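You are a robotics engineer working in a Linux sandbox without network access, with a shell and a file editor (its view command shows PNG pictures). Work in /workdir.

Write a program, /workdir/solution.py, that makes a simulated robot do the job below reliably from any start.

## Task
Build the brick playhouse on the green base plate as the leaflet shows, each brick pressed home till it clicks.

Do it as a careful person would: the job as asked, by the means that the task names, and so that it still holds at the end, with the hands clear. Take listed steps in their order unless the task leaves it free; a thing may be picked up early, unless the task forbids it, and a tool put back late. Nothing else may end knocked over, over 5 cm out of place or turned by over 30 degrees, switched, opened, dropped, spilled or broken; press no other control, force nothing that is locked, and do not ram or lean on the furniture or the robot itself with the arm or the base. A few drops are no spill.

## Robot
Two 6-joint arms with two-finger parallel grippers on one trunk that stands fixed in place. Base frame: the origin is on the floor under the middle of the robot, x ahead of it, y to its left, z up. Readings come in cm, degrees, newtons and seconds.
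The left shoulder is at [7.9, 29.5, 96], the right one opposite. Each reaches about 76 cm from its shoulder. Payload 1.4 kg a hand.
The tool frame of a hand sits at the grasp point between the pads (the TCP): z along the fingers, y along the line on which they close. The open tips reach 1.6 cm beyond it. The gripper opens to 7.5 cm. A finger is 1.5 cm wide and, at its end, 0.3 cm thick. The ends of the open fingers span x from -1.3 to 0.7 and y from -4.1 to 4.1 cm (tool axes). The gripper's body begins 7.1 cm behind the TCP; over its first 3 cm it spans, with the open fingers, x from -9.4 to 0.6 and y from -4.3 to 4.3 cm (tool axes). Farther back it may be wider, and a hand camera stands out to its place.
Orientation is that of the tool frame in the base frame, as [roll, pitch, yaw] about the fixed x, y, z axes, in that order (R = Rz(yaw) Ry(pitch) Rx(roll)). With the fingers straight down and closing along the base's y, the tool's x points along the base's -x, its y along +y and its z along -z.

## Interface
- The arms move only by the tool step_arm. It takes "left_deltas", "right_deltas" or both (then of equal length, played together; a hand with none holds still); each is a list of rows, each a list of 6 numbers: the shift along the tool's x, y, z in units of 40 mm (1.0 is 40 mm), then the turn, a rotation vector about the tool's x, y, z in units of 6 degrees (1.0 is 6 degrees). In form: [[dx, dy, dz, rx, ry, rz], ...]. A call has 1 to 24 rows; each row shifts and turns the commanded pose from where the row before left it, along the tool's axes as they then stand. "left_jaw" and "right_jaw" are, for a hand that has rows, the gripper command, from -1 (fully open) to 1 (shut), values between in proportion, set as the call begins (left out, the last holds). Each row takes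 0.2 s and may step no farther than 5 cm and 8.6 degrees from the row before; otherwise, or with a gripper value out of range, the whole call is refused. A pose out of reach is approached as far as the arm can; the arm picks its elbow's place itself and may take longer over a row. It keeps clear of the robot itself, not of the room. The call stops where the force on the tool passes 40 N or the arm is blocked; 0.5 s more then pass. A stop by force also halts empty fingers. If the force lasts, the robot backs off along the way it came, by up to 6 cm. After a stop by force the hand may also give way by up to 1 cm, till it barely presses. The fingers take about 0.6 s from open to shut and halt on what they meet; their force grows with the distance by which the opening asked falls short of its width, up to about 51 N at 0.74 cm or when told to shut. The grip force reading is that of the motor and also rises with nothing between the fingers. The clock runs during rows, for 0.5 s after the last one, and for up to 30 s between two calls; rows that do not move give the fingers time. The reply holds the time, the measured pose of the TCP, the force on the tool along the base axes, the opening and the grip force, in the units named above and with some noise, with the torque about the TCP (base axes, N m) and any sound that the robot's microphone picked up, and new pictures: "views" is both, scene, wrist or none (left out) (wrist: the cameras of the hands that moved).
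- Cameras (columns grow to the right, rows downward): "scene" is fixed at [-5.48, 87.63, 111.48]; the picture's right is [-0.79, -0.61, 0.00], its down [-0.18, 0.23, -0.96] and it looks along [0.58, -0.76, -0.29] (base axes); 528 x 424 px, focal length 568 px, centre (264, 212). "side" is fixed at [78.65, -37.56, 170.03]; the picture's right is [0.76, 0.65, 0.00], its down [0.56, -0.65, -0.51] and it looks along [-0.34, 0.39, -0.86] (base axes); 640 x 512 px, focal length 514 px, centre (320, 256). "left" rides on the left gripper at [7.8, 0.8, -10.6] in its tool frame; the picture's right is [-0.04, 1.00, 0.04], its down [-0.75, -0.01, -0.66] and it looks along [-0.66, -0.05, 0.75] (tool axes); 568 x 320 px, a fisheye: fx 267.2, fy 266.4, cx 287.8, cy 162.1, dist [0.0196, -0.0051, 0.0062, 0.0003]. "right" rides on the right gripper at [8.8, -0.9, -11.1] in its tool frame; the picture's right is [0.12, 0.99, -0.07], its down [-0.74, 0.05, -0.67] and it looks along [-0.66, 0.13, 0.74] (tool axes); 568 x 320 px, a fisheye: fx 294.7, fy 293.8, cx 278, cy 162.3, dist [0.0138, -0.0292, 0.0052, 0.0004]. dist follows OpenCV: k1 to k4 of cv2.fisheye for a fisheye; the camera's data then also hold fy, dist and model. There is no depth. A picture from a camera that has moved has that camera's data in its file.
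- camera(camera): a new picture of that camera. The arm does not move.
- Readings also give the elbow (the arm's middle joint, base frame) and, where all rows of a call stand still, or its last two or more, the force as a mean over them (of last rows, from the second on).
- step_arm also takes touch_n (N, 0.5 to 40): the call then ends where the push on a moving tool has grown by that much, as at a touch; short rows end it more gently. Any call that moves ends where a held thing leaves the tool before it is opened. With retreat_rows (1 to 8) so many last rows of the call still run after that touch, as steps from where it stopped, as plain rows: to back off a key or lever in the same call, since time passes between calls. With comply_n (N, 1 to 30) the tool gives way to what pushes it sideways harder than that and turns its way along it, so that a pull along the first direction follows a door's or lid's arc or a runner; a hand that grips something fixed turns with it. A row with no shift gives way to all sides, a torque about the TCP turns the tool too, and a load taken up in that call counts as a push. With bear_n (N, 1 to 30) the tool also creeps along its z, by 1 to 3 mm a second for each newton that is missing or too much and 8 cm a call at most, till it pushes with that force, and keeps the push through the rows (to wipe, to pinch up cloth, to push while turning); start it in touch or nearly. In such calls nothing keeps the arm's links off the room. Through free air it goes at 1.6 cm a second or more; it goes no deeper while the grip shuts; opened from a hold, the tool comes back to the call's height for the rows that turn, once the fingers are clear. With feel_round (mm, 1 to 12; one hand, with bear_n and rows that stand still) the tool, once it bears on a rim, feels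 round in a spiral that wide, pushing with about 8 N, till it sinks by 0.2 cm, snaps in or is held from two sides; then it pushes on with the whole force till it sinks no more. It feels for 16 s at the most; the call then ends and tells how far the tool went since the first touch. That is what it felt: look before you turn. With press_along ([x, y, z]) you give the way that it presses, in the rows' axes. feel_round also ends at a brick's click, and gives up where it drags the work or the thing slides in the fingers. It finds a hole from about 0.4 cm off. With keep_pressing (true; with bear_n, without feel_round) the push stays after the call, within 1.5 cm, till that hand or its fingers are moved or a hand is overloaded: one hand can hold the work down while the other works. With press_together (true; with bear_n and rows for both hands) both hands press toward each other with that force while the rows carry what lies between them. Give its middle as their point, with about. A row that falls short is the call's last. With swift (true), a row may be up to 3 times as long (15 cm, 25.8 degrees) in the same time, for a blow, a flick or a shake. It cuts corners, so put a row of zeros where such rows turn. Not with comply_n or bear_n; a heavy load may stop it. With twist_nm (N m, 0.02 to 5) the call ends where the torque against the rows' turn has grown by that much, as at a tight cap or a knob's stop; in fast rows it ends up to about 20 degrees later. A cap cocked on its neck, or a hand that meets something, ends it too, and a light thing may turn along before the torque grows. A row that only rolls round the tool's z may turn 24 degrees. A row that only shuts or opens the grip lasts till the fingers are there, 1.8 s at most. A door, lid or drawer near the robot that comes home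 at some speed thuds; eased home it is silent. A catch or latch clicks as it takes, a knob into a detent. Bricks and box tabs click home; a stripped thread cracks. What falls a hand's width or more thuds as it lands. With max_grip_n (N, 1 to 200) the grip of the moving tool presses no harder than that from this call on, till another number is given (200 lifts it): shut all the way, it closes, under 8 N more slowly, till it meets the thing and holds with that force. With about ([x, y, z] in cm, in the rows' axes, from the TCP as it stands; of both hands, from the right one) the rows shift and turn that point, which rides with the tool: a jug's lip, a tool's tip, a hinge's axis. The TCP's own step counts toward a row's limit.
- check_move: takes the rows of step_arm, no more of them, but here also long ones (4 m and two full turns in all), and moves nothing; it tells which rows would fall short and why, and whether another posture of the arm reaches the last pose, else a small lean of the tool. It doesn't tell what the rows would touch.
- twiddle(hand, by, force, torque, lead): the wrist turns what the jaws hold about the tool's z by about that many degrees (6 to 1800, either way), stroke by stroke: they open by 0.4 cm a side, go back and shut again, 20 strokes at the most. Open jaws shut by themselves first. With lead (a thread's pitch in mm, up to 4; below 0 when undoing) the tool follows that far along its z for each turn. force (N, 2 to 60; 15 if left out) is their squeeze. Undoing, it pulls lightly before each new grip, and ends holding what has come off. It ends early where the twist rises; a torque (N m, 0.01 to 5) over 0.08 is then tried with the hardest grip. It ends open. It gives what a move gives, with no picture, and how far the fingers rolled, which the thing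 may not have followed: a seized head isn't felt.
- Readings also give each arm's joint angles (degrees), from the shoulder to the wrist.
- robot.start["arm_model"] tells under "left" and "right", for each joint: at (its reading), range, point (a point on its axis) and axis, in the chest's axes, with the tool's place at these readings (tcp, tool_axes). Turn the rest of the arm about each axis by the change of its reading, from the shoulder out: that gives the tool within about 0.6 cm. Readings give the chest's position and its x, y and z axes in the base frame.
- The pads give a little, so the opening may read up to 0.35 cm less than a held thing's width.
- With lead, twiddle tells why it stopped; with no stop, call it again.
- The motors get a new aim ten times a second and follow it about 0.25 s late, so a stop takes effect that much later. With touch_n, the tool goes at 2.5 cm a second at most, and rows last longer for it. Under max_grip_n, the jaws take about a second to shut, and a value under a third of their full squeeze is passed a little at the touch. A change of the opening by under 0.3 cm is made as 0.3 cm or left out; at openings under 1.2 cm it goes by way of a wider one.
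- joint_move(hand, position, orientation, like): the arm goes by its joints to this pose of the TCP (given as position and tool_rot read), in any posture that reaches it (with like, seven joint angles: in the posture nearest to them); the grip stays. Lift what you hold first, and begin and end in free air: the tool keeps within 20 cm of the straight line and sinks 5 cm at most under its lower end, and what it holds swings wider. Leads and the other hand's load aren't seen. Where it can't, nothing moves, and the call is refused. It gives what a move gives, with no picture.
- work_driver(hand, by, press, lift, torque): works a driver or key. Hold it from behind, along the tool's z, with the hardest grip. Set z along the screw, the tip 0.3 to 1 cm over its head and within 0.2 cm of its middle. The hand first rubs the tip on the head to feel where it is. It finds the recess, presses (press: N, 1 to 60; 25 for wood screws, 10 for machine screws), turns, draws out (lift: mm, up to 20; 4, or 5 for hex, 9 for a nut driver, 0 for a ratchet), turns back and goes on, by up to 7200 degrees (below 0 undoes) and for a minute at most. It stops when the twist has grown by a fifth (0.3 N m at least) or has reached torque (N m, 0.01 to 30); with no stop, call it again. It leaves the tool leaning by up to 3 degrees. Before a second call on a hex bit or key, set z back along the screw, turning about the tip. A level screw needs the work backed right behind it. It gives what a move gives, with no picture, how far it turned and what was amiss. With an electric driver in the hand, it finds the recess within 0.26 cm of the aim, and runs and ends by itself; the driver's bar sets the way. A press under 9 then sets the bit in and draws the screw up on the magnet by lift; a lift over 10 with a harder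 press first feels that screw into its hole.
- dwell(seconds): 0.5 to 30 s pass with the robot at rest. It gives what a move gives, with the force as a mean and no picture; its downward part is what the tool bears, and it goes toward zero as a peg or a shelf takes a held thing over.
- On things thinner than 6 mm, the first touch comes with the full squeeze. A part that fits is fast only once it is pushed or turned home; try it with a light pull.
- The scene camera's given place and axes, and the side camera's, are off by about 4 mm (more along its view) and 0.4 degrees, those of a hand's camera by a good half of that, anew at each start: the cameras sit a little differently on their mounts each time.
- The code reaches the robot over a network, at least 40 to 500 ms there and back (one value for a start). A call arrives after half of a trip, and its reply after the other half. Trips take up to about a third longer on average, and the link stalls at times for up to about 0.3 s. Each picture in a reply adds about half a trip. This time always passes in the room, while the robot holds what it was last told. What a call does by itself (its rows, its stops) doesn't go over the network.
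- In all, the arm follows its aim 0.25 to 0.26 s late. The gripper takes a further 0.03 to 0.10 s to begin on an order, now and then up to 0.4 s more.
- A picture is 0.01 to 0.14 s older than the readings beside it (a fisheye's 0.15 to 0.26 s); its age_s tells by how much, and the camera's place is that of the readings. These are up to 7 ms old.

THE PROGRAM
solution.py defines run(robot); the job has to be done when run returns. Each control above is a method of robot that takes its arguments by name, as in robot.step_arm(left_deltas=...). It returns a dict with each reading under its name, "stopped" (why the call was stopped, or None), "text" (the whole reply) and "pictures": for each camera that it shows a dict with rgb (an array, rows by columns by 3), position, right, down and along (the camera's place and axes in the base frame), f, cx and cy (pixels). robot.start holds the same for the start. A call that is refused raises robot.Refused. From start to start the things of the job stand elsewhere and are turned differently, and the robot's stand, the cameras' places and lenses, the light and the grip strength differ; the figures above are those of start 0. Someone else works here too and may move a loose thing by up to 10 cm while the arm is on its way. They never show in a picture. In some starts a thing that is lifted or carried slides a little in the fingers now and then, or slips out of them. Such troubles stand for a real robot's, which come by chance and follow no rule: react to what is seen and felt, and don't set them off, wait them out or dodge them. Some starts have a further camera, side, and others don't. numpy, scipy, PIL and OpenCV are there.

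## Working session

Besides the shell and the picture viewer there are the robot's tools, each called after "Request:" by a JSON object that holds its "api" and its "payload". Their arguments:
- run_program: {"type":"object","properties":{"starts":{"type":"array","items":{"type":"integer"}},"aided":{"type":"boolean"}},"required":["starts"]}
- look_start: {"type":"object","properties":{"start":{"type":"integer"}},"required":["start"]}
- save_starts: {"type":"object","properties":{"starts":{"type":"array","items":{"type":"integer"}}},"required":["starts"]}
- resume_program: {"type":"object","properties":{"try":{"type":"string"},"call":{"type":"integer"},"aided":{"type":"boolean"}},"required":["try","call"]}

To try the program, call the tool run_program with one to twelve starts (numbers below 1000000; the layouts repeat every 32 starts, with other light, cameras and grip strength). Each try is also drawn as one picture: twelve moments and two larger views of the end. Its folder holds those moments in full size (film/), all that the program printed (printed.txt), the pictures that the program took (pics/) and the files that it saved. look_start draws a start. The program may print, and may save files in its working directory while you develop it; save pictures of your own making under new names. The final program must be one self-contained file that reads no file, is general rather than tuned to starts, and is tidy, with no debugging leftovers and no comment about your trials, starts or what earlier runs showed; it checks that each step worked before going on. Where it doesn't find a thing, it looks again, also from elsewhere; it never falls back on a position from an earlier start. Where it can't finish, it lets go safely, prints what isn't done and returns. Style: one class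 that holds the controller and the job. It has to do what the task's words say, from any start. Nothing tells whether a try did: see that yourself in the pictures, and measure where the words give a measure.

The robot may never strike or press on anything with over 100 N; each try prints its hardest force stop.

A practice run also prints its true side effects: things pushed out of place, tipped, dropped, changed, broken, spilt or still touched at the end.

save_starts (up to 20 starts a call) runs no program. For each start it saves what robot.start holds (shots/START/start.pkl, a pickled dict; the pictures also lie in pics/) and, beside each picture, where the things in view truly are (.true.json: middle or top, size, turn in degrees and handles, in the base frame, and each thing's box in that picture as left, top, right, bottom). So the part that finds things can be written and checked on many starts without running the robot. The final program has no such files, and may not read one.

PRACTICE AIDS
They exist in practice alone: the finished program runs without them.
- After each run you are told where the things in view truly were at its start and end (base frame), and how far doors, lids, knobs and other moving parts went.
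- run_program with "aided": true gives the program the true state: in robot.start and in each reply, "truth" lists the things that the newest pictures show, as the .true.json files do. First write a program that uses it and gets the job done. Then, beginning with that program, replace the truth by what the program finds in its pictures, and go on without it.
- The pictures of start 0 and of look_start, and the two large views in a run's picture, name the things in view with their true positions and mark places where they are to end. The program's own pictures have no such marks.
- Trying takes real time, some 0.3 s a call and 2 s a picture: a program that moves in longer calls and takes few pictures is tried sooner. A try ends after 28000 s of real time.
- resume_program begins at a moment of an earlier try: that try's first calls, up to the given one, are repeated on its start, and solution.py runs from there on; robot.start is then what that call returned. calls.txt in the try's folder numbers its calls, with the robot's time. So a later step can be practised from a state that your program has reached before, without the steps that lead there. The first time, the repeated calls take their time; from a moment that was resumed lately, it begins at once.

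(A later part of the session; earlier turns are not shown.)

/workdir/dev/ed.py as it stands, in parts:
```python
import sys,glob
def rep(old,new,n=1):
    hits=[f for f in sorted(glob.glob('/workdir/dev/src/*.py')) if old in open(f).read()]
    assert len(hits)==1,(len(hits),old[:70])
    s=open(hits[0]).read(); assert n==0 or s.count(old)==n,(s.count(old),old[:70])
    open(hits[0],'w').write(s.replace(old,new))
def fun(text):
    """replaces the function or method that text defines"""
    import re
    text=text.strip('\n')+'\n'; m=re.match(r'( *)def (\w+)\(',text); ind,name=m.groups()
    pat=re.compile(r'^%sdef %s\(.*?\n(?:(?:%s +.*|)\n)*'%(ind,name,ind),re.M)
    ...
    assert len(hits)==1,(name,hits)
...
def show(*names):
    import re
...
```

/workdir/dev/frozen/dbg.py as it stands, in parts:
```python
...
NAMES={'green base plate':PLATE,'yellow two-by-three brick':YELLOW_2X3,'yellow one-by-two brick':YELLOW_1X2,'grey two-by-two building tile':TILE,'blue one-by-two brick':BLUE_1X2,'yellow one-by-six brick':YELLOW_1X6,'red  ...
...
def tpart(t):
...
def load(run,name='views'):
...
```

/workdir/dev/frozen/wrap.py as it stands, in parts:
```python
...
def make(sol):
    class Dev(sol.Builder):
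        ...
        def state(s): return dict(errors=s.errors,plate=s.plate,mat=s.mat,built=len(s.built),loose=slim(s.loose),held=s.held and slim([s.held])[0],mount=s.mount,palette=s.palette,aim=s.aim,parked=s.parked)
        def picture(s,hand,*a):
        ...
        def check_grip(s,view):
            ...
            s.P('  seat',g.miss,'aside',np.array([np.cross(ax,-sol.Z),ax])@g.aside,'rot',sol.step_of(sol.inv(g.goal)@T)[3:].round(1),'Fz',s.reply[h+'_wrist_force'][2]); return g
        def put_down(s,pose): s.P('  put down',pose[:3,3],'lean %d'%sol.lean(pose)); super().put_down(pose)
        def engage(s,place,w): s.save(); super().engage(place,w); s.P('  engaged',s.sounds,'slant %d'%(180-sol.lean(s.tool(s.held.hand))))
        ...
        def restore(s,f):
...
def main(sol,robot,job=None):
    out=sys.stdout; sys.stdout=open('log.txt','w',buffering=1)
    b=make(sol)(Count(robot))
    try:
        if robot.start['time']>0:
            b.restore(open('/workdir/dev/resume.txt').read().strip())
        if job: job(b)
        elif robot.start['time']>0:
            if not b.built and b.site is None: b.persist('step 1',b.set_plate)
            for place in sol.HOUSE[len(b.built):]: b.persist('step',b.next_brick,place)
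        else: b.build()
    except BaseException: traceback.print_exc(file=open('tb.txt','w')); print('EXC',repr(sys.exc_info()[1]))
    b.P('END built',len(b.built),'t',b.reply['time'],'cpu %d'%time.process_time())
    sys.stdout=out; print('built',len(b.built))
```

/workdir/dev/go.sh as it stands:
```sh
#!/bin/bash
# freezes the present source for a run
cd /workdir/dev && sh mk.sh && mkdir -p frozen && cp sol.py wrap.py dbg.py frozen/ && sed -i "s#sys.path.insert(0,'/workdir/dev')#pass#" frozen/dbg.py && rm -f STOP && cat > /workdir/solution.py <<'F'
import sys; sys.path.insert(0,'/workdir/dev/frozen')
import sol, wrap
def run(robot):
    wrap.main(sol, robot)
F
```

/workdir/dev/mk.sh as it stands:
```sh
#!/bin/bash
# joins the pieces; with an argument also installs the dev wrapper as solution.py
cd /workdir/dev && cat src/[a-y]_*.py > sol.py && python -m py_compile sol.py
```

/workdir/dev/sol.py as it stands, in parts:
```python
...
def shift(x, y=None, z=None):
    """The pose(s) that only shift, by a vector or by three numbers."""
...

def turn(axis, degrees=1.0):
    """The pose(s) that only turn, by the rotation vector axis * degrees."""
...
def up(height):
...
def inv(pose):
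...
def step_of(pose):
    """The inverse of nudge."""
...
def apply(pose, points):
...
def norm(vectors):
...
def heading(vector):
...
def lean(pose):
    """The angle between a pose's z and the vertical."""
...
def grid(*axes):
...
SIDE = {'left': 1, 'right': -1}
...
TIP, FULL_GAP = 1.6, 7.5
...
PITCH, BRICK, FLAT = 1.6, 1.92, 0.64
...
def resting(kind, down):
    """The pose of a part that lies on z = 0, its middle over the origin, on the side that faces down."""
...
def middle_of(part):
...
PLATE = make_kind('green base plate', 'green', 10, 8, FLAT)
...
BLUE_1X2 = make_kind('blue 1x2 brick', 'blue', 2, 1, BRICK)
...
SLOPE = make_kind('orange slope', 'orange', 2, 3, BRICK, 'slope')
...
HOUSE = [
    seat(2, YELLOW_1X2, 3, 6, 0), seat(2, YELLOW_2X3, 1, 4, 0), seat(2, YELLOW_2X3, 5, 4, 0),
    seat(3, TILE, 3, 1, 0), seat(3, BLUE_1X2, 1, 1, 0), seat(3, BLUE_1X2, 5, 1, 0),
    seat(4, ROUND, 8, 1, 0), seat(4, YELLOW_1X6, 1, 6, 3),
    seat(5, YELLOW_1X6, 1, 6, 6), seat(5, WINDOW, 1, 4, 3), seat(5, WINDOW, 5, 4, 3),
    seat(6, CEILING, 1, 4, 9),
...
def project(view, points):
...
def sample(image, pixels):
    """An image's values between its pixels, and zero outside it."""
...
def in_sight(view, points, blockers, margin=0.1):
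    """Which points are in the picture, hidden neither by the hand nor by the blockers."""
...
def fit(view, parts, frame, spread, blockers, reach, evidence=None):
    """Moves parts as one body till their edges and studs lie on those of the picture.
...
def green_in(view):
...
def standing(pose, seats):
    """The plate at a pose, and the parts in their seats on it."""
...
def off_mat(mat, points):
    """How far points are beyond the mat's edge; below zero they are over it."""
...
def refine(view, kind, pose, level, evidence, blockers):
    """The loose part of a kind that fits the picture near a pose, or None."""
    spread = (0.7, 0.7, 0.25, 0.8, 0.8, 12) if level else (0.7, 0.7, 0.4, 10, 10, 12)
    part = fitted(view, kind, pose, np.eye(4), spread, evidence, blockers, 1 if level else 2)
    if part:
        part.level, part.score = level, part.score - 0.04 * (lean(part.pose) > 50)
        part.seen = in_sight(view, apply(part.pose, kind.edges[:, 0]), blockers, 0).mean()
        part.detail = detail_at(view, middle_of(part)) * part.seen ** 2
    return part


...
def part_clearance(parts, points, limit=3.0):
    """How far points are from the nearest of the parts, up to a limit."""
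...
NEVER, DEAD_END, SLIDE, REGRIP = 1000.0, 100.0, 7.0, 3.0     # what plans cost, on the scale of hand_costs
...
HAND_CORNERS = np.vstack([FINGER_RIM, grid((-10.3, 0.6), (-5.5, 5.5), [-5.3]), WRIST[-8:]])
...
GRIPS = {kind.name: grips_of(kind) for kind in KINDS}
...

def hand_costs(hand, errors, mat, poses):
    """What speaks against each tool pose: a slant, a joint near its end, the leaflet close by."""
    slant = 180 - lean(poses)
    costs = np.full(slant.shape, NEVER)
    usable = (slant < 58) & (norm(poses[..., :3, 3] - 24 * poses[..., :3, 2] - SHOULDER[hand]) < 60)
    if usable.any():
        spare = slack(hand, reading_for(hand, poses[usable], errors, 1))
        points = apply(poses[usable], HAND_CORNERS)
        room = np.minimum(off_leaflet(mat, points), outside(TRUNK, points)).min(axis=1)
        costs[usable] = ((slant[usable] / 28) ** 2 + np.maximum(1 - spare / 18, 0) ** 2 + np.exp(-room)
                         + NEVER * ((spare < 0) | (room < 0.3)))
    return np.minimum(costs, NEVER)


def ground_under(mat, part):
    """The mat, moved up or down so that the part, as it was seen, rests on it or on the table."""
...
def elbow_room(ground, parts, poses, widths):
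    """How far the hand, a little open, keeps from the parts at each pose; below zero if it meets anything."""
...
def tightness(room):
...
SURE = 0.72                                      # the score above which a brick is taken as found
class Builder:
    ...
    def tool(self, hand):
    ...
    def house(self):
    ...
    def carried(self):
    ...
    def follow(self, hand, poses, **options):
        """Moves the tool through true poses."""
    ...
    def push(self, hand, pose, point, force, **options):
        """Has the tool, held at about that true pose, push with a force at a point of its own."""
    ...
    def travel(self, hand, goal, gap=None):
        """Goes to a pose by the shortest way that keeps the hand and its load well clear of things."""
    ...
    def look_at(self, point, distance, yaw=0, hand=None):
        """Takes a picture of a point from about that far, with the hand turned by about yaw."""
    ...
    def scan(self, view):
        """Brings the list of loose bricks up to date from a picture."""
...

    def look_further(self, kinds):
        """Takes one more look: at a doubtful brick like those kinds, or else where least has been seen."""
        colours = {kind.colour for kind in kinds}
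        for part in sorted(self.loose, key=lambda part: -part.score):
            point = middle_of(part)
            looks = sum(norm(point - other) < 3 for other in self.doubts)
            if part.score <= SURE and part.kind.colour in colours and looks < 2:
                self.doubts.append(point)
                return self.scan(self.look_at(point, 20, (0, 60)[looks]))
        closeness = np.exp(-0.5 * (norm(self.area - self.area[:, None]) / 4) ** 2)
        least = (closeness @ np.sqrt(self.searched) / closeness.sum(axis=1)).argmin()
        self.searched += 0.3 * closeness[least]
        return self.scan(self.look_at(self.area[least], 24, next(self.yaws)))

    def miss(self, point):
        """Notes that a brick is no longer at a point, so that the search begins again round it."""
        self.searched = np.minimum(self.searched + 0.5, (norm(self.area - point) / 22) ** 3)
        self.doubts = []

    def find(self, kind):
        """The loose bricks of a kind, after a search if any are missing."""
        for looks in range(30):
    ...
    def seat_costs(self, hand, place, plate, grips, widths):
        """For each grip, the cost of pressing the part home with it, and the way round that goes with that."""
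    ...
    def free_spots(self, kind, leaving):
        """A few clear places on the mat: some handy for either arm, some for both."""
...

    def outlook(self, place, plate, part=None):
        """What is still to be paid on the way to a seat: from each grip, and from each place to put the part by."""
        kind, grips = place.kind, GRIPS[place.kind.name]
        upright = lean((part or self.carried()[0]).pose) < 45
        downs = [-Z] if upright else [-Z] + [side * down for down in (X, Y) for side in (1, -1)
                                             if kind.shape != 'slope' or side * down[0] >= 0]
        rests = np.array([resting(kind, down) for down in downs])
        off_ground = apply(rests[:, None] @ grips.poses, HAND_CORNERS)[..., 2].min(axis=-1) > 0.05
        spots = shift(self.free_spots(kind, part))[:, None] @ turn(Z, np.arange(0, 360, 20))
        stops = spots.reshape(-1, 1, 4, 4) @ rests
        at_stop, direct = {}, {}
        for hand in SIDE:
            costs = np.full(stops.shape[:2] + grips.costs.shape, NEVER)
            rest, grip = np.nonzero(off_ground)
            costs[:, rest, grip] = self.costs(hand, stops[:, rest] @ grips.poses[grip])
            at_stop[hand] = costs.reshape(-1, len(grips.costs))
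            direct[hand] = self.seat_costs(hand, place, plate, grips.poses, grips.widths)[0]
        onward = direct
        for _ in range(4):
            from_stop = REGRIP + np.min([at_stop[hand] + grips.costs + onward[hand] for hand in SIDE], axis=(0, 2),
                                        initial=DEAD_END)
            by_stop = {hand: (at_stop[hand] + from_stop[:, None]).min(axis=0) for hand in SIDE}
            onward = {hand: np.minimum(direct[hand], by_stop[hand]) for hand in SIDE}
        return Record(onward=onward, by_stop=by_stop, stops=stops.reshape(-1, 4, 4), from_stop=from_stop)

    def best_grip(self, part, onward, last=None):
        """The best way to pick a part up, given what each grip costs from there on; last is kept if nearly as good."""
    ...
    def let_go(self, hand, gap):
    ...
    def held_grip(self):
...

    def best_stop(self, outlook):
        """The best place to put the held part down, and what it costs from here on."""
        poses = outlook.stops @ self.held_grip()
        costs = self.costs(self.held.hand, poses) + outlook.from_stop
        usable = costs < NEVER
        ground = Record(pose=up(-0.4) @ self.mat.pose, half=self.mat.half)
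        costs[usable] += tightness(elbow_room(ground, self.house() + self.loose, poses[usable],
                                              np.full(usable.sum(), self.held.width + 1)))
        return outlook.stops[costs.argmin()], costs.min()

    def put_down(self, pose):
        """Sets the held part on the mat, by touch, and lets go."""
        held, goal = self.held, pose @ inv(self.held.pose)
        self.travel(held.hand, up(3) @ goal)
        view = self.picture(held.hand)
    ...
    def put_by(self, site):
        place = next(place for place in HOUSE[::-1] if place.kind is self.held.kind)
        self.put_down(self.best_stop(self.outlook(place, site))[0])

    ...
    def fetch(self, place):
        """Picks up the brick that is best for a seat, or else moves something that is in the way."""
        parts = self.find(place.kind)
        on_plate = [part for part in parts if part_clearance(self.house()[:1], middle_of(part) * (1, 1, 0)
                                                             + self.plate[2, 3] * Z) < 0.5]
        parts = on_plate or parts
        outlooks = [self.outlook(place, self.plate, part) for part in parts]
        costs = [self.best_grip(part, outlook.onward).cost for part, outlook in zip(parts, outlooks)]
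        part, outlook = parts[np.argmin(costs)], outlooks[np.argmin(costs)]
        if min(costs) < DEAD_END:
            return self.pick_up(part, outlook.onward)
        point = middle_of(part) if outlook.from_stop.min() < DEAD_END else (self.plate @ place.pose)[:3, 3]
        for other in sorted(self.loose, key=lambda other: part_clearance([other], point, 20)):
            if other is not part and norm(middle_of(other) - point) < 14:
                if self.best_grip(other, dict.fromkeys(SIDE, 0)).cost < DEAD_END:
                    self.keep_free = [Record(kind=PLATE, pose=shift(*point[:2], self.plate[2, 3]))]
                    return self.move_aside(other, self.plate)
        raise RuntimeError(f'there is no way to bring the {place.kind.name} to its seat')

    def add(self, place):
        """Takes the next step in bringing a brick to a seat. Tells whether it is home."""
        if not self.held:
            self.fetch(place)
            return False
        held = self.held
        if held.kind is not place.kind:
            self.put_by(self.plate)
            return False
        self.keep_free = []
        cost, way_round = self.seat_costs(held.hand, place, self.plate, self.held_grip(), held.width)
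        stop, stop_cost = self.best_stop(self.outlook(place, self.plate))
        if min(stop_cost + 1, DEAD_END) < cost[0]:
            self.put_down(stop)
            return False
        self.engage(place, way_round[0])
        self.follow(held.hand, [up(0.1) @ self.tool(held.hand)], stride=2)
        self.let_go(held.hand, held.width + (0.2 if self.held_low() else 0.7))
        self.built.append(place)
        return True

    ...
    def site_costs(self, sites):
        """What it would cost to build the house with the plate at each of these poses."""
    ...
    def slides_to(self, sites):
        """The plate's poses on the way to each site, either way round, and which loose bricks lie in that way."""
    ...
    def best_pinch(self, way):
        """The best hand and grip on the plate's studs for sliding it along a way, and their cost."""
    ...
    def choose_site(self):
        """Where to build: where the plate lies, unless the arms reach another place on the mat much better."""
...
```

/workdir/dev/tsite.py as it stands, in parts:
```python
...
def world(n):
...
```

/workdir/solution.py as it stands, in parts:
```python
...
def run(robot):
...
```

View /workdir/v/a.png

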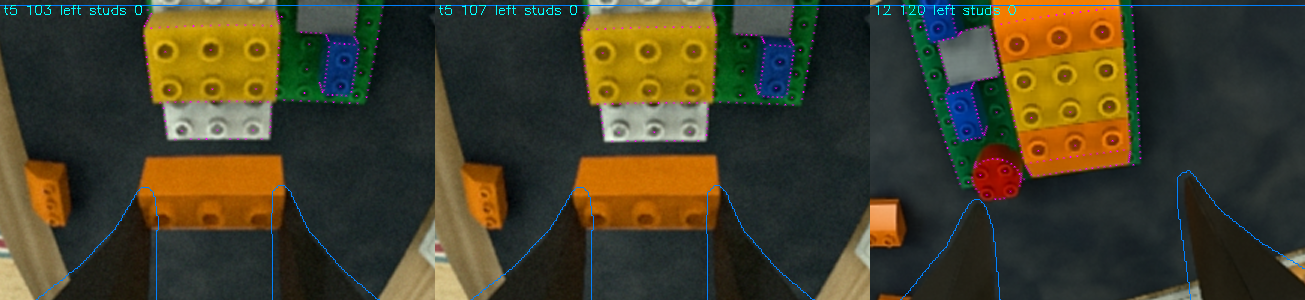

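```bash
cd /workdir/dev; python - <<'E'
from ed import *
fun('''
def fit_plate(view, pose, seats, spread, blockers, reach):
    """The plate's pose near a guess, and the number of studs, its own and its bricks', that bear it out."""
    evidence = (2 * green_in(view) - 1).astype(np.float32)
    lattice = grid((np.arange(14) - 6.5) * PITCH, (np.arange(12) - 5.5) * PITCH, [FLAT])
    slips = grid(range(-2, 3), range(-2, 3), [0])
    for _ in range(3):
        plate, *house = standing(pose, seats)
        result = fit(view, [plate], pose, spread, [*house, *blockers], reach, evidence)
        pose, reach = result.motion @ pose if result else pose, 0.45
        places = apply(pose, lattice)
        seen = sample(evidence, project(view, places)) * in_sight(view, places, [*standing(pose, seats)[1:], *blockers])
        cover = np.lib.stride_tricks.sliding_window_view(seen.reshape(14, 12), (10, 8)).sum(axis=(2, 3))
        slip = slips[(cover.ravel() - 1.5 * norm(slips)).argmax()]
        if not slip.any() and norm((pose - plate.pose)[:3, 3]) < 0.4:
            result = fit(view, standing(pose, seats), pose, (0.3, 0.3, 0.3, 1, 1, 1), blockers, 0.3)
            if not result:
                break
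            if (result.studs > 0.25).sum() > 0.65 * len(result.studs):
                return result.motion @ pose, (result.studs > 0.25).sum()
        pose = pose @ shift(slip * PITCH)
    return pose, 0
''')
fun('''
    def sight_house(self, view):
        """The plate's pose in a picture that has to show it."""
        if not view.plate_studs:
            self.plate_lost = True
            raise RuntimeError('the base plate is not where it was')
        return view.pose @ view.plate
''')
E
sh mk.sh
cat >> dbg.py <<'E'
def builder(run,call):
    import wrap
    n=run.split('start')[1]; d=glob.glob(f'/workdir/runs/{run}')[0]
    C=[c for c in load(run,'calls') if c['n']<=call]
    b=wrap.make(sol)(Record(start=pickle.load(open('/workdir/shots/0/start.pkl','rb')),n=0)); b.restore(f'{d}/state{call}.pkl'); b.reply=dict(C[-1]['reply'],pictures={}); return b
E
cat > t1.py <<'E'
from dbg import *
b=builder('021_start14',151); place=HOUSE[5]
for p in b.loose: print(p.kind.name,middle_of(p),'%d %d'%(lean(p.pose),heading(p.pose[:3,0])),'%.2f'%p.score,'%.1f'%off_mat(b.mat,middle_of(p)))
print(b.mat.pose[:3,3],b.plate[:3,3])
p=[p for p in b.loose if p.kind is BLUE_1X2][0]
o=b.outlook(place,b.plate,p); print({h:v.min() for h,v in o.onward.items()},o.from_stop.min()); print(vars(b.best_grip(p,dict.fromkeys(SIDE,0))))
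E
python t1.py
```

```text
orange slope [44.47 28.51 75.48] 0 106 0.86 -12.9
white 3x6 plate [37.08 20.05 74.83] 0 131 0.90 -10.7
dark grey 2x2 brick [55.06 -1.98 75.66] 0 62 0.87 -5.1
orange slope [34.51 32.44 76.01] 0 -44 0.77 -9.3
white window [28.46 17.54 76.77] 0 75 0.86 -1.9
white window [25.64 34.79 77.03] 1 66 0.90 -0.7
blue 1x2 brick [37.88 49.12 74.51] 178 90 0.76 6.0
yellow 2x3 brick [ 40.2  -15.29  75.38] 0 130 0.90 -10.7
yellow 1x6 brick [ 34.66 -15.96  75.48] 0 56 0.85 -5.1
yellow 1x6 brick [ 51.4  -23.32  75.39] 1 84 0.90 -10.7
orange slope [ 52.8  -34.3   75.24] 0 37 0.83 -4.6
red round brick [ 31.53 -29.26  75.28] 1 93 0.82 -0.8
orange slope [46.48 21.36 75.66] 1 -10 0.90 -11.6
[43.88  1.99 74.82] [40.08  1.32 74.85]
{'left': np.float64(0.371149070174313), 'right': np.float64(0.03023115045183175)} 3.2232687905601676
{'hand': 'left', 'cost': np.float64(0.004547898933046016), 'width': np.float64(1.6), 'room': np.float64(3.0), 'pose': array([[ 0.01, -1.  , -0.02, 37.91],
       [-1.  , -0.01,  0.02, 49.08],
       [-0.02,  0.02, -1.  , 76.  ],
       [ 0.  ,  0.  ,  0.  ,  1.  ]])}
```

```bash
cd /workdir/dev; cat src/a_geom.py
```

```text
"""Builds the brick playhouse of the leaflet on the green base plate.

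Lengths are in cm, angles in degrees, forces in newtons; poses are 4 x 4 matrices.
"""
import functools
import itertools
import re
from types import SimpleNamespace as Record

import cv2
import numpy as np
from scipy import ndimage
from scipy.optimize import least_squares
from scipy.spatial import ConvexHull
from scipy.spatial.transform import Rotation

X, Y, Z = np.eye(3)


# ---------------------------------------------------------------- poses

def shift(x, y=None, z=None):
    """The pose(s) that only shift, by a vector or by three numbers."""
    offset = np.asarray(x if y is None else (x, y, z), float)
    pose = np.tile(np.eye(4), offset.shape[:-1] + (1, 1))
    pose[..., :3, 3] = offset
    return pose


def turn(axis, degrees=1.0):
    """The pose(s) that only turn, by the rotation vector axis * degrees."""
    vector = np.radians(np.asarray(axis, float) * np.asarray(degrees, float)[..., None])
    pose = shift(np.zeros_like(vector))
    matrix = Rotation.from_rotvec(vector.reshape(-1, 3)).as_matrix()
    pose[..., :3, :3] = matrix.reshape(vector.shape + (3,))
    return pose


def up(height):
    return shift(np.multiply.outer(height, Z))


def inv(pose):
    result = shift(-np.einsum('...ij,...i->...j', pose[..., :3, :3], pose[..., :3, 3]))
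    result[..., :3, :3] = np.swapaxes(pose[..., :3, :3], -1, -2)
    return result


def nudge(step):
    """The pose of six numbers: a shift and a rotation vector."""
    step = np.asarray(step, float)
    return shift(step[..., :3]) @ turn(step[..., 3:])


def step_of(pose):
    """The inverse of nudge."""
    vector = Rotation.from_matrix(pose[..., :3, :3]).as_rotvec(degrees=True)
    return np.concatenate([pose[..., :3, 3], vector], axis=-1)


def apply(pose, points):
    return points @ np.swapaxes(pose[..., :3, :3], -1, -2) + pose[..., None, :3, 3]


def norm(vectors):
    return np.sqrt(np.einsum('...i,...i', vectors, vectors))


def unit(vectors):
    return vectors / np.maximum(norm(vectors), 1e-9)[..., None]


def heading(vector):
    return np.degrees(np.arctan2(vector[..., 1], vector[..., 0]))


def lean(pose):
    """The angle between a pose's z and the vertical."""
    return np.degrees(np.arccos(np.clip(pose[..., 2, 2], -1, 1)))


def alike(pose, others):
    """Which of the others are within a finger's width and about 8 degrees of a pose."""
    difference = (others - pose)[..., :3, :]
    return (norm(difference[..., 3]) < 1.5) & (norm(norm(difference[..., :3])) < 0.2)


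def grid(*axes):
    return np.array(list(itertools.product(*axes)), float).reshape(-1, len(axes))


# ---------------------------------------------------------------- the arms

SIDE = {'left': 1, 'right': -1}
OTHER = {'left': 'right', 'right': 'left'}
SHOULDER = {hand: np.array([6.0, 30.0 * side, 96.0]) for hand, side in SIDE.items()}
SHOULDER_OUT, UPPER_ARM, FOREARM, WRIST_DROP = 2.0, 26.4, (24.5, 0.0, 6.0), 7.4
WRIST_TO_TOOL = np.array([4.4, 0.0, 16.63])
JOINT_LOW = np.array([-140, -60, 30, -84, 8, -114])
JOINT_HIGH = np.array([140, 110, 168, 84, 172, 114])
JOINT_SPRING = np.array([80.0, 80.0, 80.0, 10.0, 10.0, 10.0])      # N m per radian
FINGERS_DOWN = turn(Y, 180)
TIP, FULL_GAP = 1.6, 7.5


def tool_pose(hand, joints):
    """Forward kinematics."""
    side, q = SIDE[hand], np.moveaxis(np.asarray(joints, float), -1, 0)
    return (shift(SHOULDER[hand]) @ turn(Z, -side * q[0]) @ shift(SHOULDER_OUT, 0, 0)
            @ turn(Y, q[1]) @ up(UPPER_ARM) @ turn(Y, q[2] - 90) @ shift(FOREARM)
            @ turn(Y, q[3] - 90) @ up(-WRIST_DROP) @ turn(X, side * (q[4] - 90))
            @ turn(Z, side * q[5]) @ FINGERS_DOWN @ shift(WRIST_TO_TOOL))


def joints_for(hand, pose):
    """Inverse kinematics with the elbow up; a pose beyond reach gives a stretched arm."""
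    side = SIDE[hand]
    wrist = pose[..., :3, 3] - pose[..., :3, :3] @ WRIST_TO_TOOL - SHOULDER[hand]
    swing = heading(wrist)
    m = turn(Z, -swing) @ pose @ FINGERS_DOWN
    pitch = np.arctan2(m[..., 0, 2], m[..., 2, 2])
    out = norm(wrist[..., :2]) - SHOULDER_OUT + WRIST_DROP * np.sin(pitch)
    rise = wrist[..., 2] + WRIST_DROP * np.cos(pitch)
    fore = norm(FOREARM)
    bend = np.arccos(np.clip((out ** 2 + rise ** 2 - UPPER_ARM ** 2 - fore ** 2)
                             / (2 * UPPER_ARM * fore), -1, 1))
    shoulder = np.arctan2(out, rise) - np.arctan2(fore * np.sin(bend), UPPER_ARM + fore * np.cos(bend))
    elbow = bend + np.arctan2(FOREARM[2], FOREARM[0])
    return np.degrees(np.stack([
        -side * np.radians(swing), shoulder, elbow, pitch - shoulder - elbow + np.pi,
        np.pi / 2 - side * np.arcsin(np.clip(m[..., 1, 2], -1, 1)),
        side * np.arctan2(m[..., 1, 0], m[..., 1, 1])], axis=-1))


def slack(hand, pose):
    """How far the nearest joint is from its end at a pose; below zero it is out of reach."""
    joints = joints_for(hand, pose)
    return np.minimum(joints - JOINT_LOW, JOINT_HIGH - joints).min(axis=-1)


def pushing_aim(hand, pose, point, force):
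    """The aim at which the joints' springs, held at pose, push with force at a point of the tool."""
    joints = joints_for(hand, pose)
    places = apply(tool_pose(hand, joints + 0.01 * np.eye(7, 6)), point[None])[:, 0]
    levers = (places[:6] - places[6]) / np.radians(0.01) / 100
    return tool_pose(hand, joints + np.degrees(levers @ force / JOINT_SPRING))


# What an arm's readings leave out, and how large each may be: turns about the wrist, the pitch axis and
# the vertical; a shift; a roll of the tool; the shift and turn of the camera on its bracket.
ERROR_SPREAD = np.array([3, 3, 3, 0.4, 0.4, 0.4, 3, 0.12, 0.12, 0.18, 0.25, 0.25, 0.25])


def true_pose(hand, reading, errors):
    """Where the tool really is when it reads as it does."""
    q = np.moveaxis(joints_for(hand, reading), -1, 0)
    swing = turn(Z, -SIDE[hand] * q[0])
    wrist = swing @ turn(Y, q[1] + q[2] + q[3] - 180)
    twist = wrist[..., :3, 0] * errors[0] + swing[..., :3, 1:3] @ errors[1:3]
    pose = turn(twist) @ reading @ turn(Z, errors[6])
    pose[..., :3, 3] = reading[..., :3, 3] + swing[..., :3, :3] @ errors[3:6]
    return pose


def reading_for(hand, pose, errors, rounds=3):
    """The inverse of true_pose."""
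    reading = pose
    for _ in range(rounds):
        reading = reading @ np.linalg.solve(true_pose(hand, reading, errors), pose)
    return reading


def arm_errors(sightings, guess):
    """The errors of both arms with which the plate, as sighted, lies level and keeps still unless touched."""
    hands, readings, mounts, plates, touches = (np.array([getattr(sighting, name) for sighting in sightings])
                                                for name in ('hand', 'reading', 'mount', 'plate', 'touches'))
    noise = np.maximum(norm(plates[:, :3, 3]) / 22, 1)[:, None]

    def misfit(numbers):
        poses = np.empty_like(plates)
        for hand, errors in zip(SIDE, numbers.reshape(2, -1)):
            own = hands == hand
            if own.any():
                poses[own] = true_pose(hand, readings[own], errors) @ mounts[own] @ nudge(errors[7:]) @ plates[own]
        moves = step_of(inv(poses) @ np.roll(poses, -1, axis=0))[:, [0, 1, 5]] / (0.1, 0.1, 0.3)
        level = np.c_[poses[:, :2, 2] / 0.003, (poses[:, 2, 3] - poses[:, 2, 3].mean()) / 0.08] / noise
        moves = (moves / np.maximum(noise, np.roll(noise, -1)))[:-1][np.diff(touches) == 0]
        softened = [rows / np.sqrt(1 + norm(rows)[:, None] / 2) for rows in (moves, level)]
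        return np.r_[np.vstack(softened).ravel(), numbers / np.tile(ERROR_SPREAD, 2)]

    best = least_squares(misfit, np.concatenate([guess[hand] for hand in SIDE]), max_nfev=25)
    return dict(zip(SIDE, best.x.reshape(2, -1)))
```

```bash
cd /workdir/dev; python - <<'E'
from ed import *
rep('''def hand_costs(''','''def set_down(kind, rests, grips):
    """For each rest and grip: how the part is tipped as it is let go, to keep the hand off the ground, and the cost.

    Only a stout part may be tipped; it then falls onto its rest.
    """
    tipped = rests[:, None, None] @ turn(grips[:, None, :3, 1], np.array([0, 11.5, -11.5]))
    tipped = up(-apply(tipped, kind.hull.corners)[..., 2].min(axis=-1)) @ tipped
    costs = (0, 1, 1) + NEVER * (apply(tipped @ grips[:, None], HAND_CORNERS)[..., 2].min(axis=-1) < 0.05)
    costs[np.abs(rests[:, 2, :3]) @ kind.size > 3.1 * kind.size.min(), :, 1:] = NEVER
    rest, grip = np.indices(costs.shape[:2])
    return inv(rests[:, None]) @ tipped[rest, grip, costs.argmin(axis=-1)], costs.min(axis=-1)


def hand_costs(''')
fun('''
    def outlook(self, place, plate, part=None):
        """What is still to be paid on the way to a seat: from each grip, and from each place to put the part by."""
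        kind, grips = place.kind, GRIPS[place.kind.name]
        upright = lean((part or self.carried()[0]).pose) < 45
        downs = [-Z] if upright else [-Z] + [side * down for down in (X, Y) for side in (1, -1)
                                             if kind.shape != 'slope' or side * down[0] >= 0]
        rests = np.array([resting(kind, down) for down in downs])
        tips, tipping = set_down(kind, rests, grips.poses)
        rest, grip = np.nonzero(tipping < NEVER)
        spots = (shift(self.free_spots(kind, part))[:, None] @ turn(Z, np.arange(0, 360, 20))).reshape(-1, 1, 4, 4)
        putting, taking, direct = {}, {}, {}
        for hand in SIDE:
            costs = np.full((len(spots), *tipping.shape), NEVER)
            costs[:, rest, grip] = self.costs(hand, spots @ (rests[rest] @ tips[rest, grip] @ grips.poses[grip]))
            putting[hand], taking[hand] = costs + tipping, costs + NEVER * tipping + grips.costs
            direct[hand] = self.seat_costs(hand, place, plate, grips.poses, grips.widths)[0]
        onward = direct
        for _ in range(5):
            from_stop = REGRIP + np.min([taking[hand] + onward[hand] for hand in SIDE], axis=(0, 3), initial=DEAD_END)
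            by_stop = {hand: (putting[hand] + from_stop[..., None]).min(axis=(0, 1)) for hand in SIDE}
            onward = {hand: np.minimum(direct[hand], by_stop[hand]) for hand in SIDE}
        return Record(onward=onward, by_stop=by_stop, spots=spots, rests=rests, from_stop=from_stop)
''')
fun('''
    def best_stop(self, outlook):
        """The best place to put the held part down, how it is tipped there, and what it costs from here on."""
        tips, tipping = set_down(self.held.kind, outlook.rests, self.held_grip() @ up(-0.4))
        stops = outlook.spots @ outlook.rests
        poses = stops @ tips[:, 0] @ self.held_grip()
        costs = self.costs(self.held.hand, poses) + outlook.from_stop + tipping[:, 0]
        usable = costs < NEVER
        ground = Record(pose=up(-0.4) @ self.mat.pose, half=self.mat.half)
        costs[usable] += tightness(elbow_room(ground, self.house() + self.loose, poses[usable],
                                              np.full(usable.sum(), self.held.width + 1)))
        spot, rest = divmod(costs.argmin(), len(tips))
        return Record(pose=stops[spot, rest], tip=tips[rest, 0], cost=costs.min())
''')
fun('''
    def put_down(self, stop):
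        """Sets the held part on the mat, by touch, and lets go."""
        held, pose = self.held, stop.pose @ stop.tip
        self.travel(held.hand, up(3) @ pose @ inv(held.pose))
        view = self.picture(held.hand)
        self.check_grip(view)
        self.scan(view)
        if part_clearance(self.loose + self.house(), apply(pose, held.kind.edges[:, 0])).min() < 0:
            raise RuntimeError(f'something lies where the {held.kind.name} was to be put')
        self.push(held.hand, up(-0.3) @ pose @ inv(held.pose), TIP * Z, -2.5 * Z, stride=0.7, pause=1)
        self.follow(held.hand, [up(0.1) @ self.tool(held.hand)])
        self.loose.append(Record(kind=held.kind, pose=stop.pose, level=True, score=0.8, detail=0))
        self.let_go(held.hand, min(held.width + 1.6, FULL_GAP))
''')
rep("self.put_down(self.best_stop(self.outlook(place, site))[0])","self.put_down(self.best_stop(self.outlook(place, site)))")
rep("""        stop, stop_cost = self.best_stop(self.outlook(place, self.plate))
        if min(stop_cost + 1, DEAD_END) < cost[0]:""","""        stop = self.best_stop(self.outlook(place, self.plate))
        if min(stop.cost + 1, DEAD_END) < cost[0]:""")
E
sed -i "s/def put_down(s,pose): s.P('  put down',pose\[:3,3\],'lean %d'%sol.lean(pose)); super().put_down(pose)/def put_down(s,stop): s.P('  put down',stop.pose[:3,3],'lean %d tip %d'%(sol.lean(stop.pose),sol.norm(sol.step_of(stop.tip)[3:]))); super().put_down(stop)/" wrap.py; sh mk.sh
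cat > tplan.py <<'E'
from dbg import *
b=builder('021_start14',151); L0=list(b.loose); rng=np.random.default_rng(0)
for n in (0,1,3,6,7,9,11,13,17):
  place=HOUSE[n]; k=place.kind; b.built=HOUSE[:n]
  for down in k.downs[1:]:
    out=[]; t=time.process_time()
    for xy in ((38,-38),(54,10)):
        p=Record(kind=k,pose=shift(*xy,b.mat.pose[2,3])@turn(Z,rng.uniform(0,360))@resting(k,down),level=True,score=.9); s=''
        for it in range(7):
            b.loose=L0+[p]; b.held=None; g=b.best_grip(p,b.outlook(place,b.plate,p).onward)
            if g.cost>DEAD_END: s+='DEAD'; break
            b.loose=L0; b.held=Record(hand=g.hand,kind=k,width=g.width,pose=inv(g.pose)@p.pose); b.tool=lambda h,g=g:g.pose
            c,_=b.seat_costs(g.hand,place,b.plate,b.held_grip(),g.width); st=b.best_stop(b.outlook(place,b.plate)); s+='%s%d/%.1f'%(g.hand[0],180-lean(g.pose),g.width)
            if min(st.cost+1,DEAD_END)>=c[0]: s+=' seat'; break
            s+='>%d%s '%(180-lean(st.pose@st.tip@b.held_grip()[0]),'t'*bool(norm(step_of(st.tip)[3:])>1)); p=Record(kind=k,pose=st.pose,level=True,score=.9)
        out.append(s)
    print(k.name[-12:],down.round(0),' | '.join(out),'%.1fs'%(time.process_time()-t))
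E
python tplan.py
```

```text
ow 1x2 brick [0. 0. 1.] r33/1.6>44t r0/1.6>0 r33/1.6>44t l0/3.2 seat | l45/1.6>33t l45/1.6>33t l0/1.6 seat 5.6s
ow 1x2 brick [0. 1. 0.] r45/3.2>33t r11/3.2 seat | l45/3.2>33t l0/3.2 seat 2.7s
ow 1x2 brick [1. 0. 0.] r33/1.6>44t l0/3.2 seat | l22/1.6>22 l33/1.6>44t l0/3.2 seat 3.7s
ow 2x3 brick [0. 0. 1.] r33/3.2>44t r33/3.2>44t r0/4.8 seat | l33/3.2>44t r45/3.2>33t r0/4.8 seat 5.2s
ow 2x3 brick [0. 1. 0.] r33/3.2>44t r0/4.8 seat | l22/2.3>22 l33/3.2>44t l0/4.8 seat 4.3s
ow 2x3 brick [1. 0. 0.] r33/4.8>44t r0/4.8 seat | l22/4.8>22 l33/4.8>44t l0/4.8 seat 4.1s
grey tile [0. 0. 1.] DEAD | DEAD 0.6s
 round brick [0. 0. 1.] r33/3.2>44t r0/3.2>0 r33/3.2>44t r0/3.2 seat | l45/3.2>33t l33/3.2>44t r0/3.2 seat 7.2s
 round brick [0. 1. 0.] r33/3.2>44t r0/3.2 seat | l22/3.2>22 r45/3.2>33t r0/3.2 seat 4.4s
ow 1x6 brick [0. 0. 1.] r45/1.6>44 r33/1.6>44t l0/1.6 seat | l45/1.6>45 l33/1.6>44t l0/1.6 seat 2.9s
ow 1x6 brick [0. 1. 0.] r45/2.3>45 r56/1.6 seat | r33/2.3>56 r56/1.6 seat 2.8s
ow 1x6 brick [1. 0. 0.] r56/1.6 seat | l44/1.6>33t l0/1.6 seat 1.5s
white window [0. 0. 1.] r44/3.2>33t r45/3.2>33t r0/1.6 seat | l45/1.6>33t l22/1.6>56t l0/3.2 seat 5.0s
white window [0. 1. 0.] r45/3.2>33t r0/1.6 seat | l33/3.2>44t l0/3.2 seat 2.6s
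white window [1. 0. 0.] r33/1.6>44t l0/3.2 seat | r44/1.6>33t l0/3.2 seat 2.9s
te 3x6 plate [0. 0. 1.] r45/4.8>45 r33/4.8>44t r11/4.8 seat | l33/4.8>56 l33/4.8>44t l0/4.8 seat 1.3s
orange slope [0. 1. 0.] r33/2.3>44t r33/4.8>44t r11/4.8 seat | l11/2.3>11 l33/2.3>44t l33/4.8>44t l0/4.8 seat 3.9s
orange slope [-0. -1. -0.] r0/2.3>0 r33/2.3>44t r0/4.8>0 r33/4.8>44t r11/4.8 seat | l22/2.3>22 l33/2.3>44t l0/4.8>0 l33/4.8>44t l0/4.8 seat 6.1s
orange slope [1. 0. 0.] r44/4.8>33t r11/4.8 seat | l22/4.8>22 l33/4.8>44t l0/4.8 seat 2.6s
orange slope [-1.  0.  1.] DEAD | DEAD 0.8s
ey 2x2 brick [0. 0. 1.] r45/3.2>33t r0/3.2>0 r33/3.2>44t l11/3.2 seat | l45/3.2>33t l33/3.2>44t l11/3.2 seat 6.8s
ey 2x2 brick [0. 1. 0.] r0/3.2>0 r33/3.2>44t l11/3.2 seat | l11/2.3>11 l45/3.2>33t l11/3.2 seat 5.6s
```

```bash
cd /workdir/dev; cat > t1.py <<'E'
from dbg import *
b=builder('021_start14',151); L0=list(b.loose); place=HOUSE[13]; k=SLOPE; b.built=HOUSE[:13]
p=Record(kind=k,pose=shift(38,-38,b.mat.pose[2,3])@turn(Z,20)@resting(k,k.downs[-1]),level=True,score=.9); b.loose.append(p)
o=b.outlook(place,b.plate,p); G=GRIPS[k.name]; P=p.pose@G.poses; print(middle_of(p),lean(p.pose))
for i in np.flatnonzero(lean(P)>130): print(G.widths[i],'%d'%(180-lean(P[i])),b.costs('right',P[i:i+1]),o.onward['right'][i],elbow_room(ground_under(b.mat,p),[],P[i:i+1],G.widths[i:i+1]))
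E
python t1.py | head -12
```

```text
[ 38.   -38.    75.72] 135.0
4.800000000000001 45 [1000.] 2004.6700267484543 [-4.84]
4.800000000000001 45 [1000.] 2004.6700267484543 [-4.1]
4.800000000000001 45 [1000.] 2004.6700267484543 [-6.33]
4.800000000000001 45 [1000.] 2004.6700267484543 [-3.36]
4.800000000000001 45 [1000.] 2004.6700267484543 [1.94]
4.800000000000001 45 [1000.] 2004.6700267484543 [2.69]
4.800000000000001 45 [1000.] 2004.6700267484543 [-0.3]
4.800000000000001 45 [1000.] 2004.6700267484543 [3.]
4.800000000000001 45 [2.59] 2004.6700267484543 [1.73]
4.800000000000001 45 [1000.] 2004.6700267484543 [-2.36]
4.800000000000001 33 [1.45] 2004.6700267484543 [2.38]
```

```bash
cd /workdir/dev; python - <<'E'
from ed import *
fun('''
def set_down(kind, rests, grips):
    """For each rest and grip: how the part is tipped as it is let go, to keep the hand off the ground, and the cost.

    It is tipped only so far that it still falls onto its rest.
    """
    angles = np.array([0, 11.5, -11.5, 56, -56])
    tipped, further = (rests[:, None, None] @ turn(grips[:, None, :3, 1], angles + more * np.sign(angles)) for more in (0, 7))
    heights = np.array([apply(poses, kind.body.corners)[..., 2] for poses in (tipped, further)])
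    falls_back = np.diff(heights.mean(axis=-1) - heights.min(axis=-1), axis=0)[0] >= 0
    tipped = up(-heights[0].min(axis=-1)) @ tipped
    clear = apply(tipped @ grips[:, None], HAND_CORNERS)[..., 2].min(axis=-1) > 0.05
    costs = np.where(clear & falls_back, np.abs(angles) / 9, NEVER)
    rest, grip = np.indices(costs.shape[:2])
    return inv(rests[:, None]) @ tipped[rest, grip, costs.argmin(axis=-1)], costs.min(axis=-1)
''')
rep('''        point = middle_of(part) if outlook.from_stop.min() < DEAD_END''','''        if self.look_closer(part):
            return None
        point = middle_of(part) if outlook.from_stop.min() < DEAD_END''')
fun('''
    def look_further(self, kinds):
        """Takes one more look: at a doubtful brick like those kinds, or else where least has been seen."""
        colours = {kind.colour for kind in kinds}
        doubtful = [part for part in self.loose if part.score <= SURE and part.kind.colour in colours]
        if not any(self.look_closer(part) for part in sorted(doubtful, key=lambda part: -part.score)):
            closeness = np.exp(-0.5 * (norm(self.area - self.area[:, None]) / 4) ** 2)
            least = (closeness @ np.sqrt(self.searched) / closeness.sum(axis=1)).argmin()
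            self.searched += 0.3 * closeness[least]
            self.scan(self.look_at(self.area[least], 24, next(self.yaws)))

    def look_closer(self, part):
        """Takes a close look at a part, unless it has had two. Tells whether it did."""
        point = middle_of(part)
        looks = sum(norm(point - other) < 3 for other in self.doubts)
        if looks < 2:
            self.doubts.append(point)
            part.detail = 0
            self.scan(self.look_at(point, 20, (0, 60)[looks]))
        return looks < 2
''')
rep("part.score - 0.04 * (lean(part.pose) > 50)","part.score - 0.04 * round(lean(part.pose) / 100)")
E
sh mk.sh; sed -i 's/for n in (0,1,3,6,7,9,11,13,17)/for n in (7,9,13)/' tplan.py; python tplan.py
cat > t1.py <<'E'
from dbg import *
from tsite import world
for r in ('012_start6','012_start19','012_start26'):
    n=int(r.split('start')[1]); st=pickle.load(open(f'/workdir/runs/{r}/state.pkl','rb'))
    b,T=world(n); P=[tpart(t) for t in T if t['name'] in NAMES]; b.loose=[p for p in P if p.kind is not PLATE]; b.plate,b.mat=st['plate'],st['mat']
    t=time.time(); p=b.choose_site(); w,bl=b.slides_to(p[None]); pin=b.best_pinch(w[0])
    print(r,b.mat.pose[:2,3],b.plate[:2,3],'%d'%heading(b.plate[:3,0]),p[:2,3],'%d'%heading(p[:3,0]),b.site_costs(np.array([b.plate,p])),bl.sum(),pin.hand,pin.cost,180-lean(pin.grip),'%.1fs'%(time.time()-t))
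E
python t1.py
```

```text
ow 1x6 brick [0. 0. 1.] r45/1.6>44 r33/1.6>44t l0/1.6 seat | l45/1.6>45 l45/1.6>45 l0/1.6 seat 3.4s
ow 1x6 brick [0. 1. 0.] r45/2.3>44 r56/1.6 seat | l33/2.3>56 l44/1.6>33t l0/1.6 seat 3.5s
ow 1x6 brick [1. 0. 0.] r33/1.6>44t l0/1.6 seat | l22/1.6>22 l44/1.6>45 l0/1.6 seat 2.9s
white window [0. 0. 1.] r45/1.6>44 r33/1.6>44t l0/3.2 seat | l45/3.2>33t l33/3.2>44t l0/3.2 seat 5.6s
white window [0. 1. 0.] r33/3.2>44t l0/3.2 seat | l22/4.3>22 l33/3.2>44t l0/3.2 seat 4.3s
white window [1. 0. 0.] r33/1.6>44t l0/3.2 seat | l22/1.6>22 l33/1.6>44t l0/3.2 seat 4.4s
orange slope [0. 1. 0.] r45/2.3>33t r44/4.8>33t r11/4.8 seat | l22/2.3>22 l45/2.3>33t l44/4.8>33t l22/4.8 seat 4.4s
orange slope [-0. -1. -0.] r33/2.3>44t r11/4.8>22t r11/4.8 seat | r44/2.3>33t r44/4.8>33t r11/4.8 seat 3.8s
orange slope [1. 0. 0.] r11/4.8>22t r11/4.8 seat | l22/4.8>11t l0/4.8 seat 2.1s
orange slope [-1.  0.  1.] r33/4.8>45t l0/4.8 seat | DEAD 1.3s
012_start6 [58.87 -9.69] [ 65.35 -12.73] -77 [ 51.49 -17.19] 68 [918.54  31.49] 2 right 1.5572614468179855 20.0 0.5s
012_start19 [47.12  9.92] [40.56  9.06] -22 [40.56  9.06] 157 [11.71  9.47] 0 left 0.04316199750136439 0.0 0.7s
012_start26 [39.26  1.59] [40.22 -0.39] 81 [40.22 -0.39] 81 [2.35 2.35] 0 left 0.04316623958688928 0.0 0.7s
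```

```bash
cd /workdir/dev; python - <<'E'
from ed import *
rep("np.abs(angles) / 9, NEVER)","(angles / 11) ** 2, NEVER)")
E
sed -i "s/'cpu %d'%time.process_time())\$/'cpu %d'%time.process_time(),'MB',__import__('resource').getrusage(0).ru_maxrss\/\/1000)/" wrap.py; grep -n "END built" wrap.py; sh go.sh; free -m; df -h /workdir | tail -1; du -sh ../runs; ls -la --time-style=full-iso ../runs/021_start*/state.pkl
```

```text
81:    b.P('END built',len(b.built),'t',b.reply['time'],'cpu %d'%time.process_time(),'MB',__import__('resource').getrusage(0).ru_maxrss//1000)
               total        used        free      shared  buff/cache   available
Mem:            3984         328        3610          13         268        3656
Swap:              0           0           0
/dev/vda        252G  2.8G   79G   4% /
890M	../runs
-rw-r--r-- 1 agent agent 7431 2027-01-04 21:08:55.505618399 +0000 ../runs/021_start12/state.pkl
-rw-r--r-- 1 agent agent 7437 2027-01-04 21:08:52.238148082 +0000 ../runs/021_start14/state.pkl
-rw-r--r-- 1 agent agent 8043 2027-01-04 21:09:01.587910519 +0000 ../runs/021_start5/state.pkl
```

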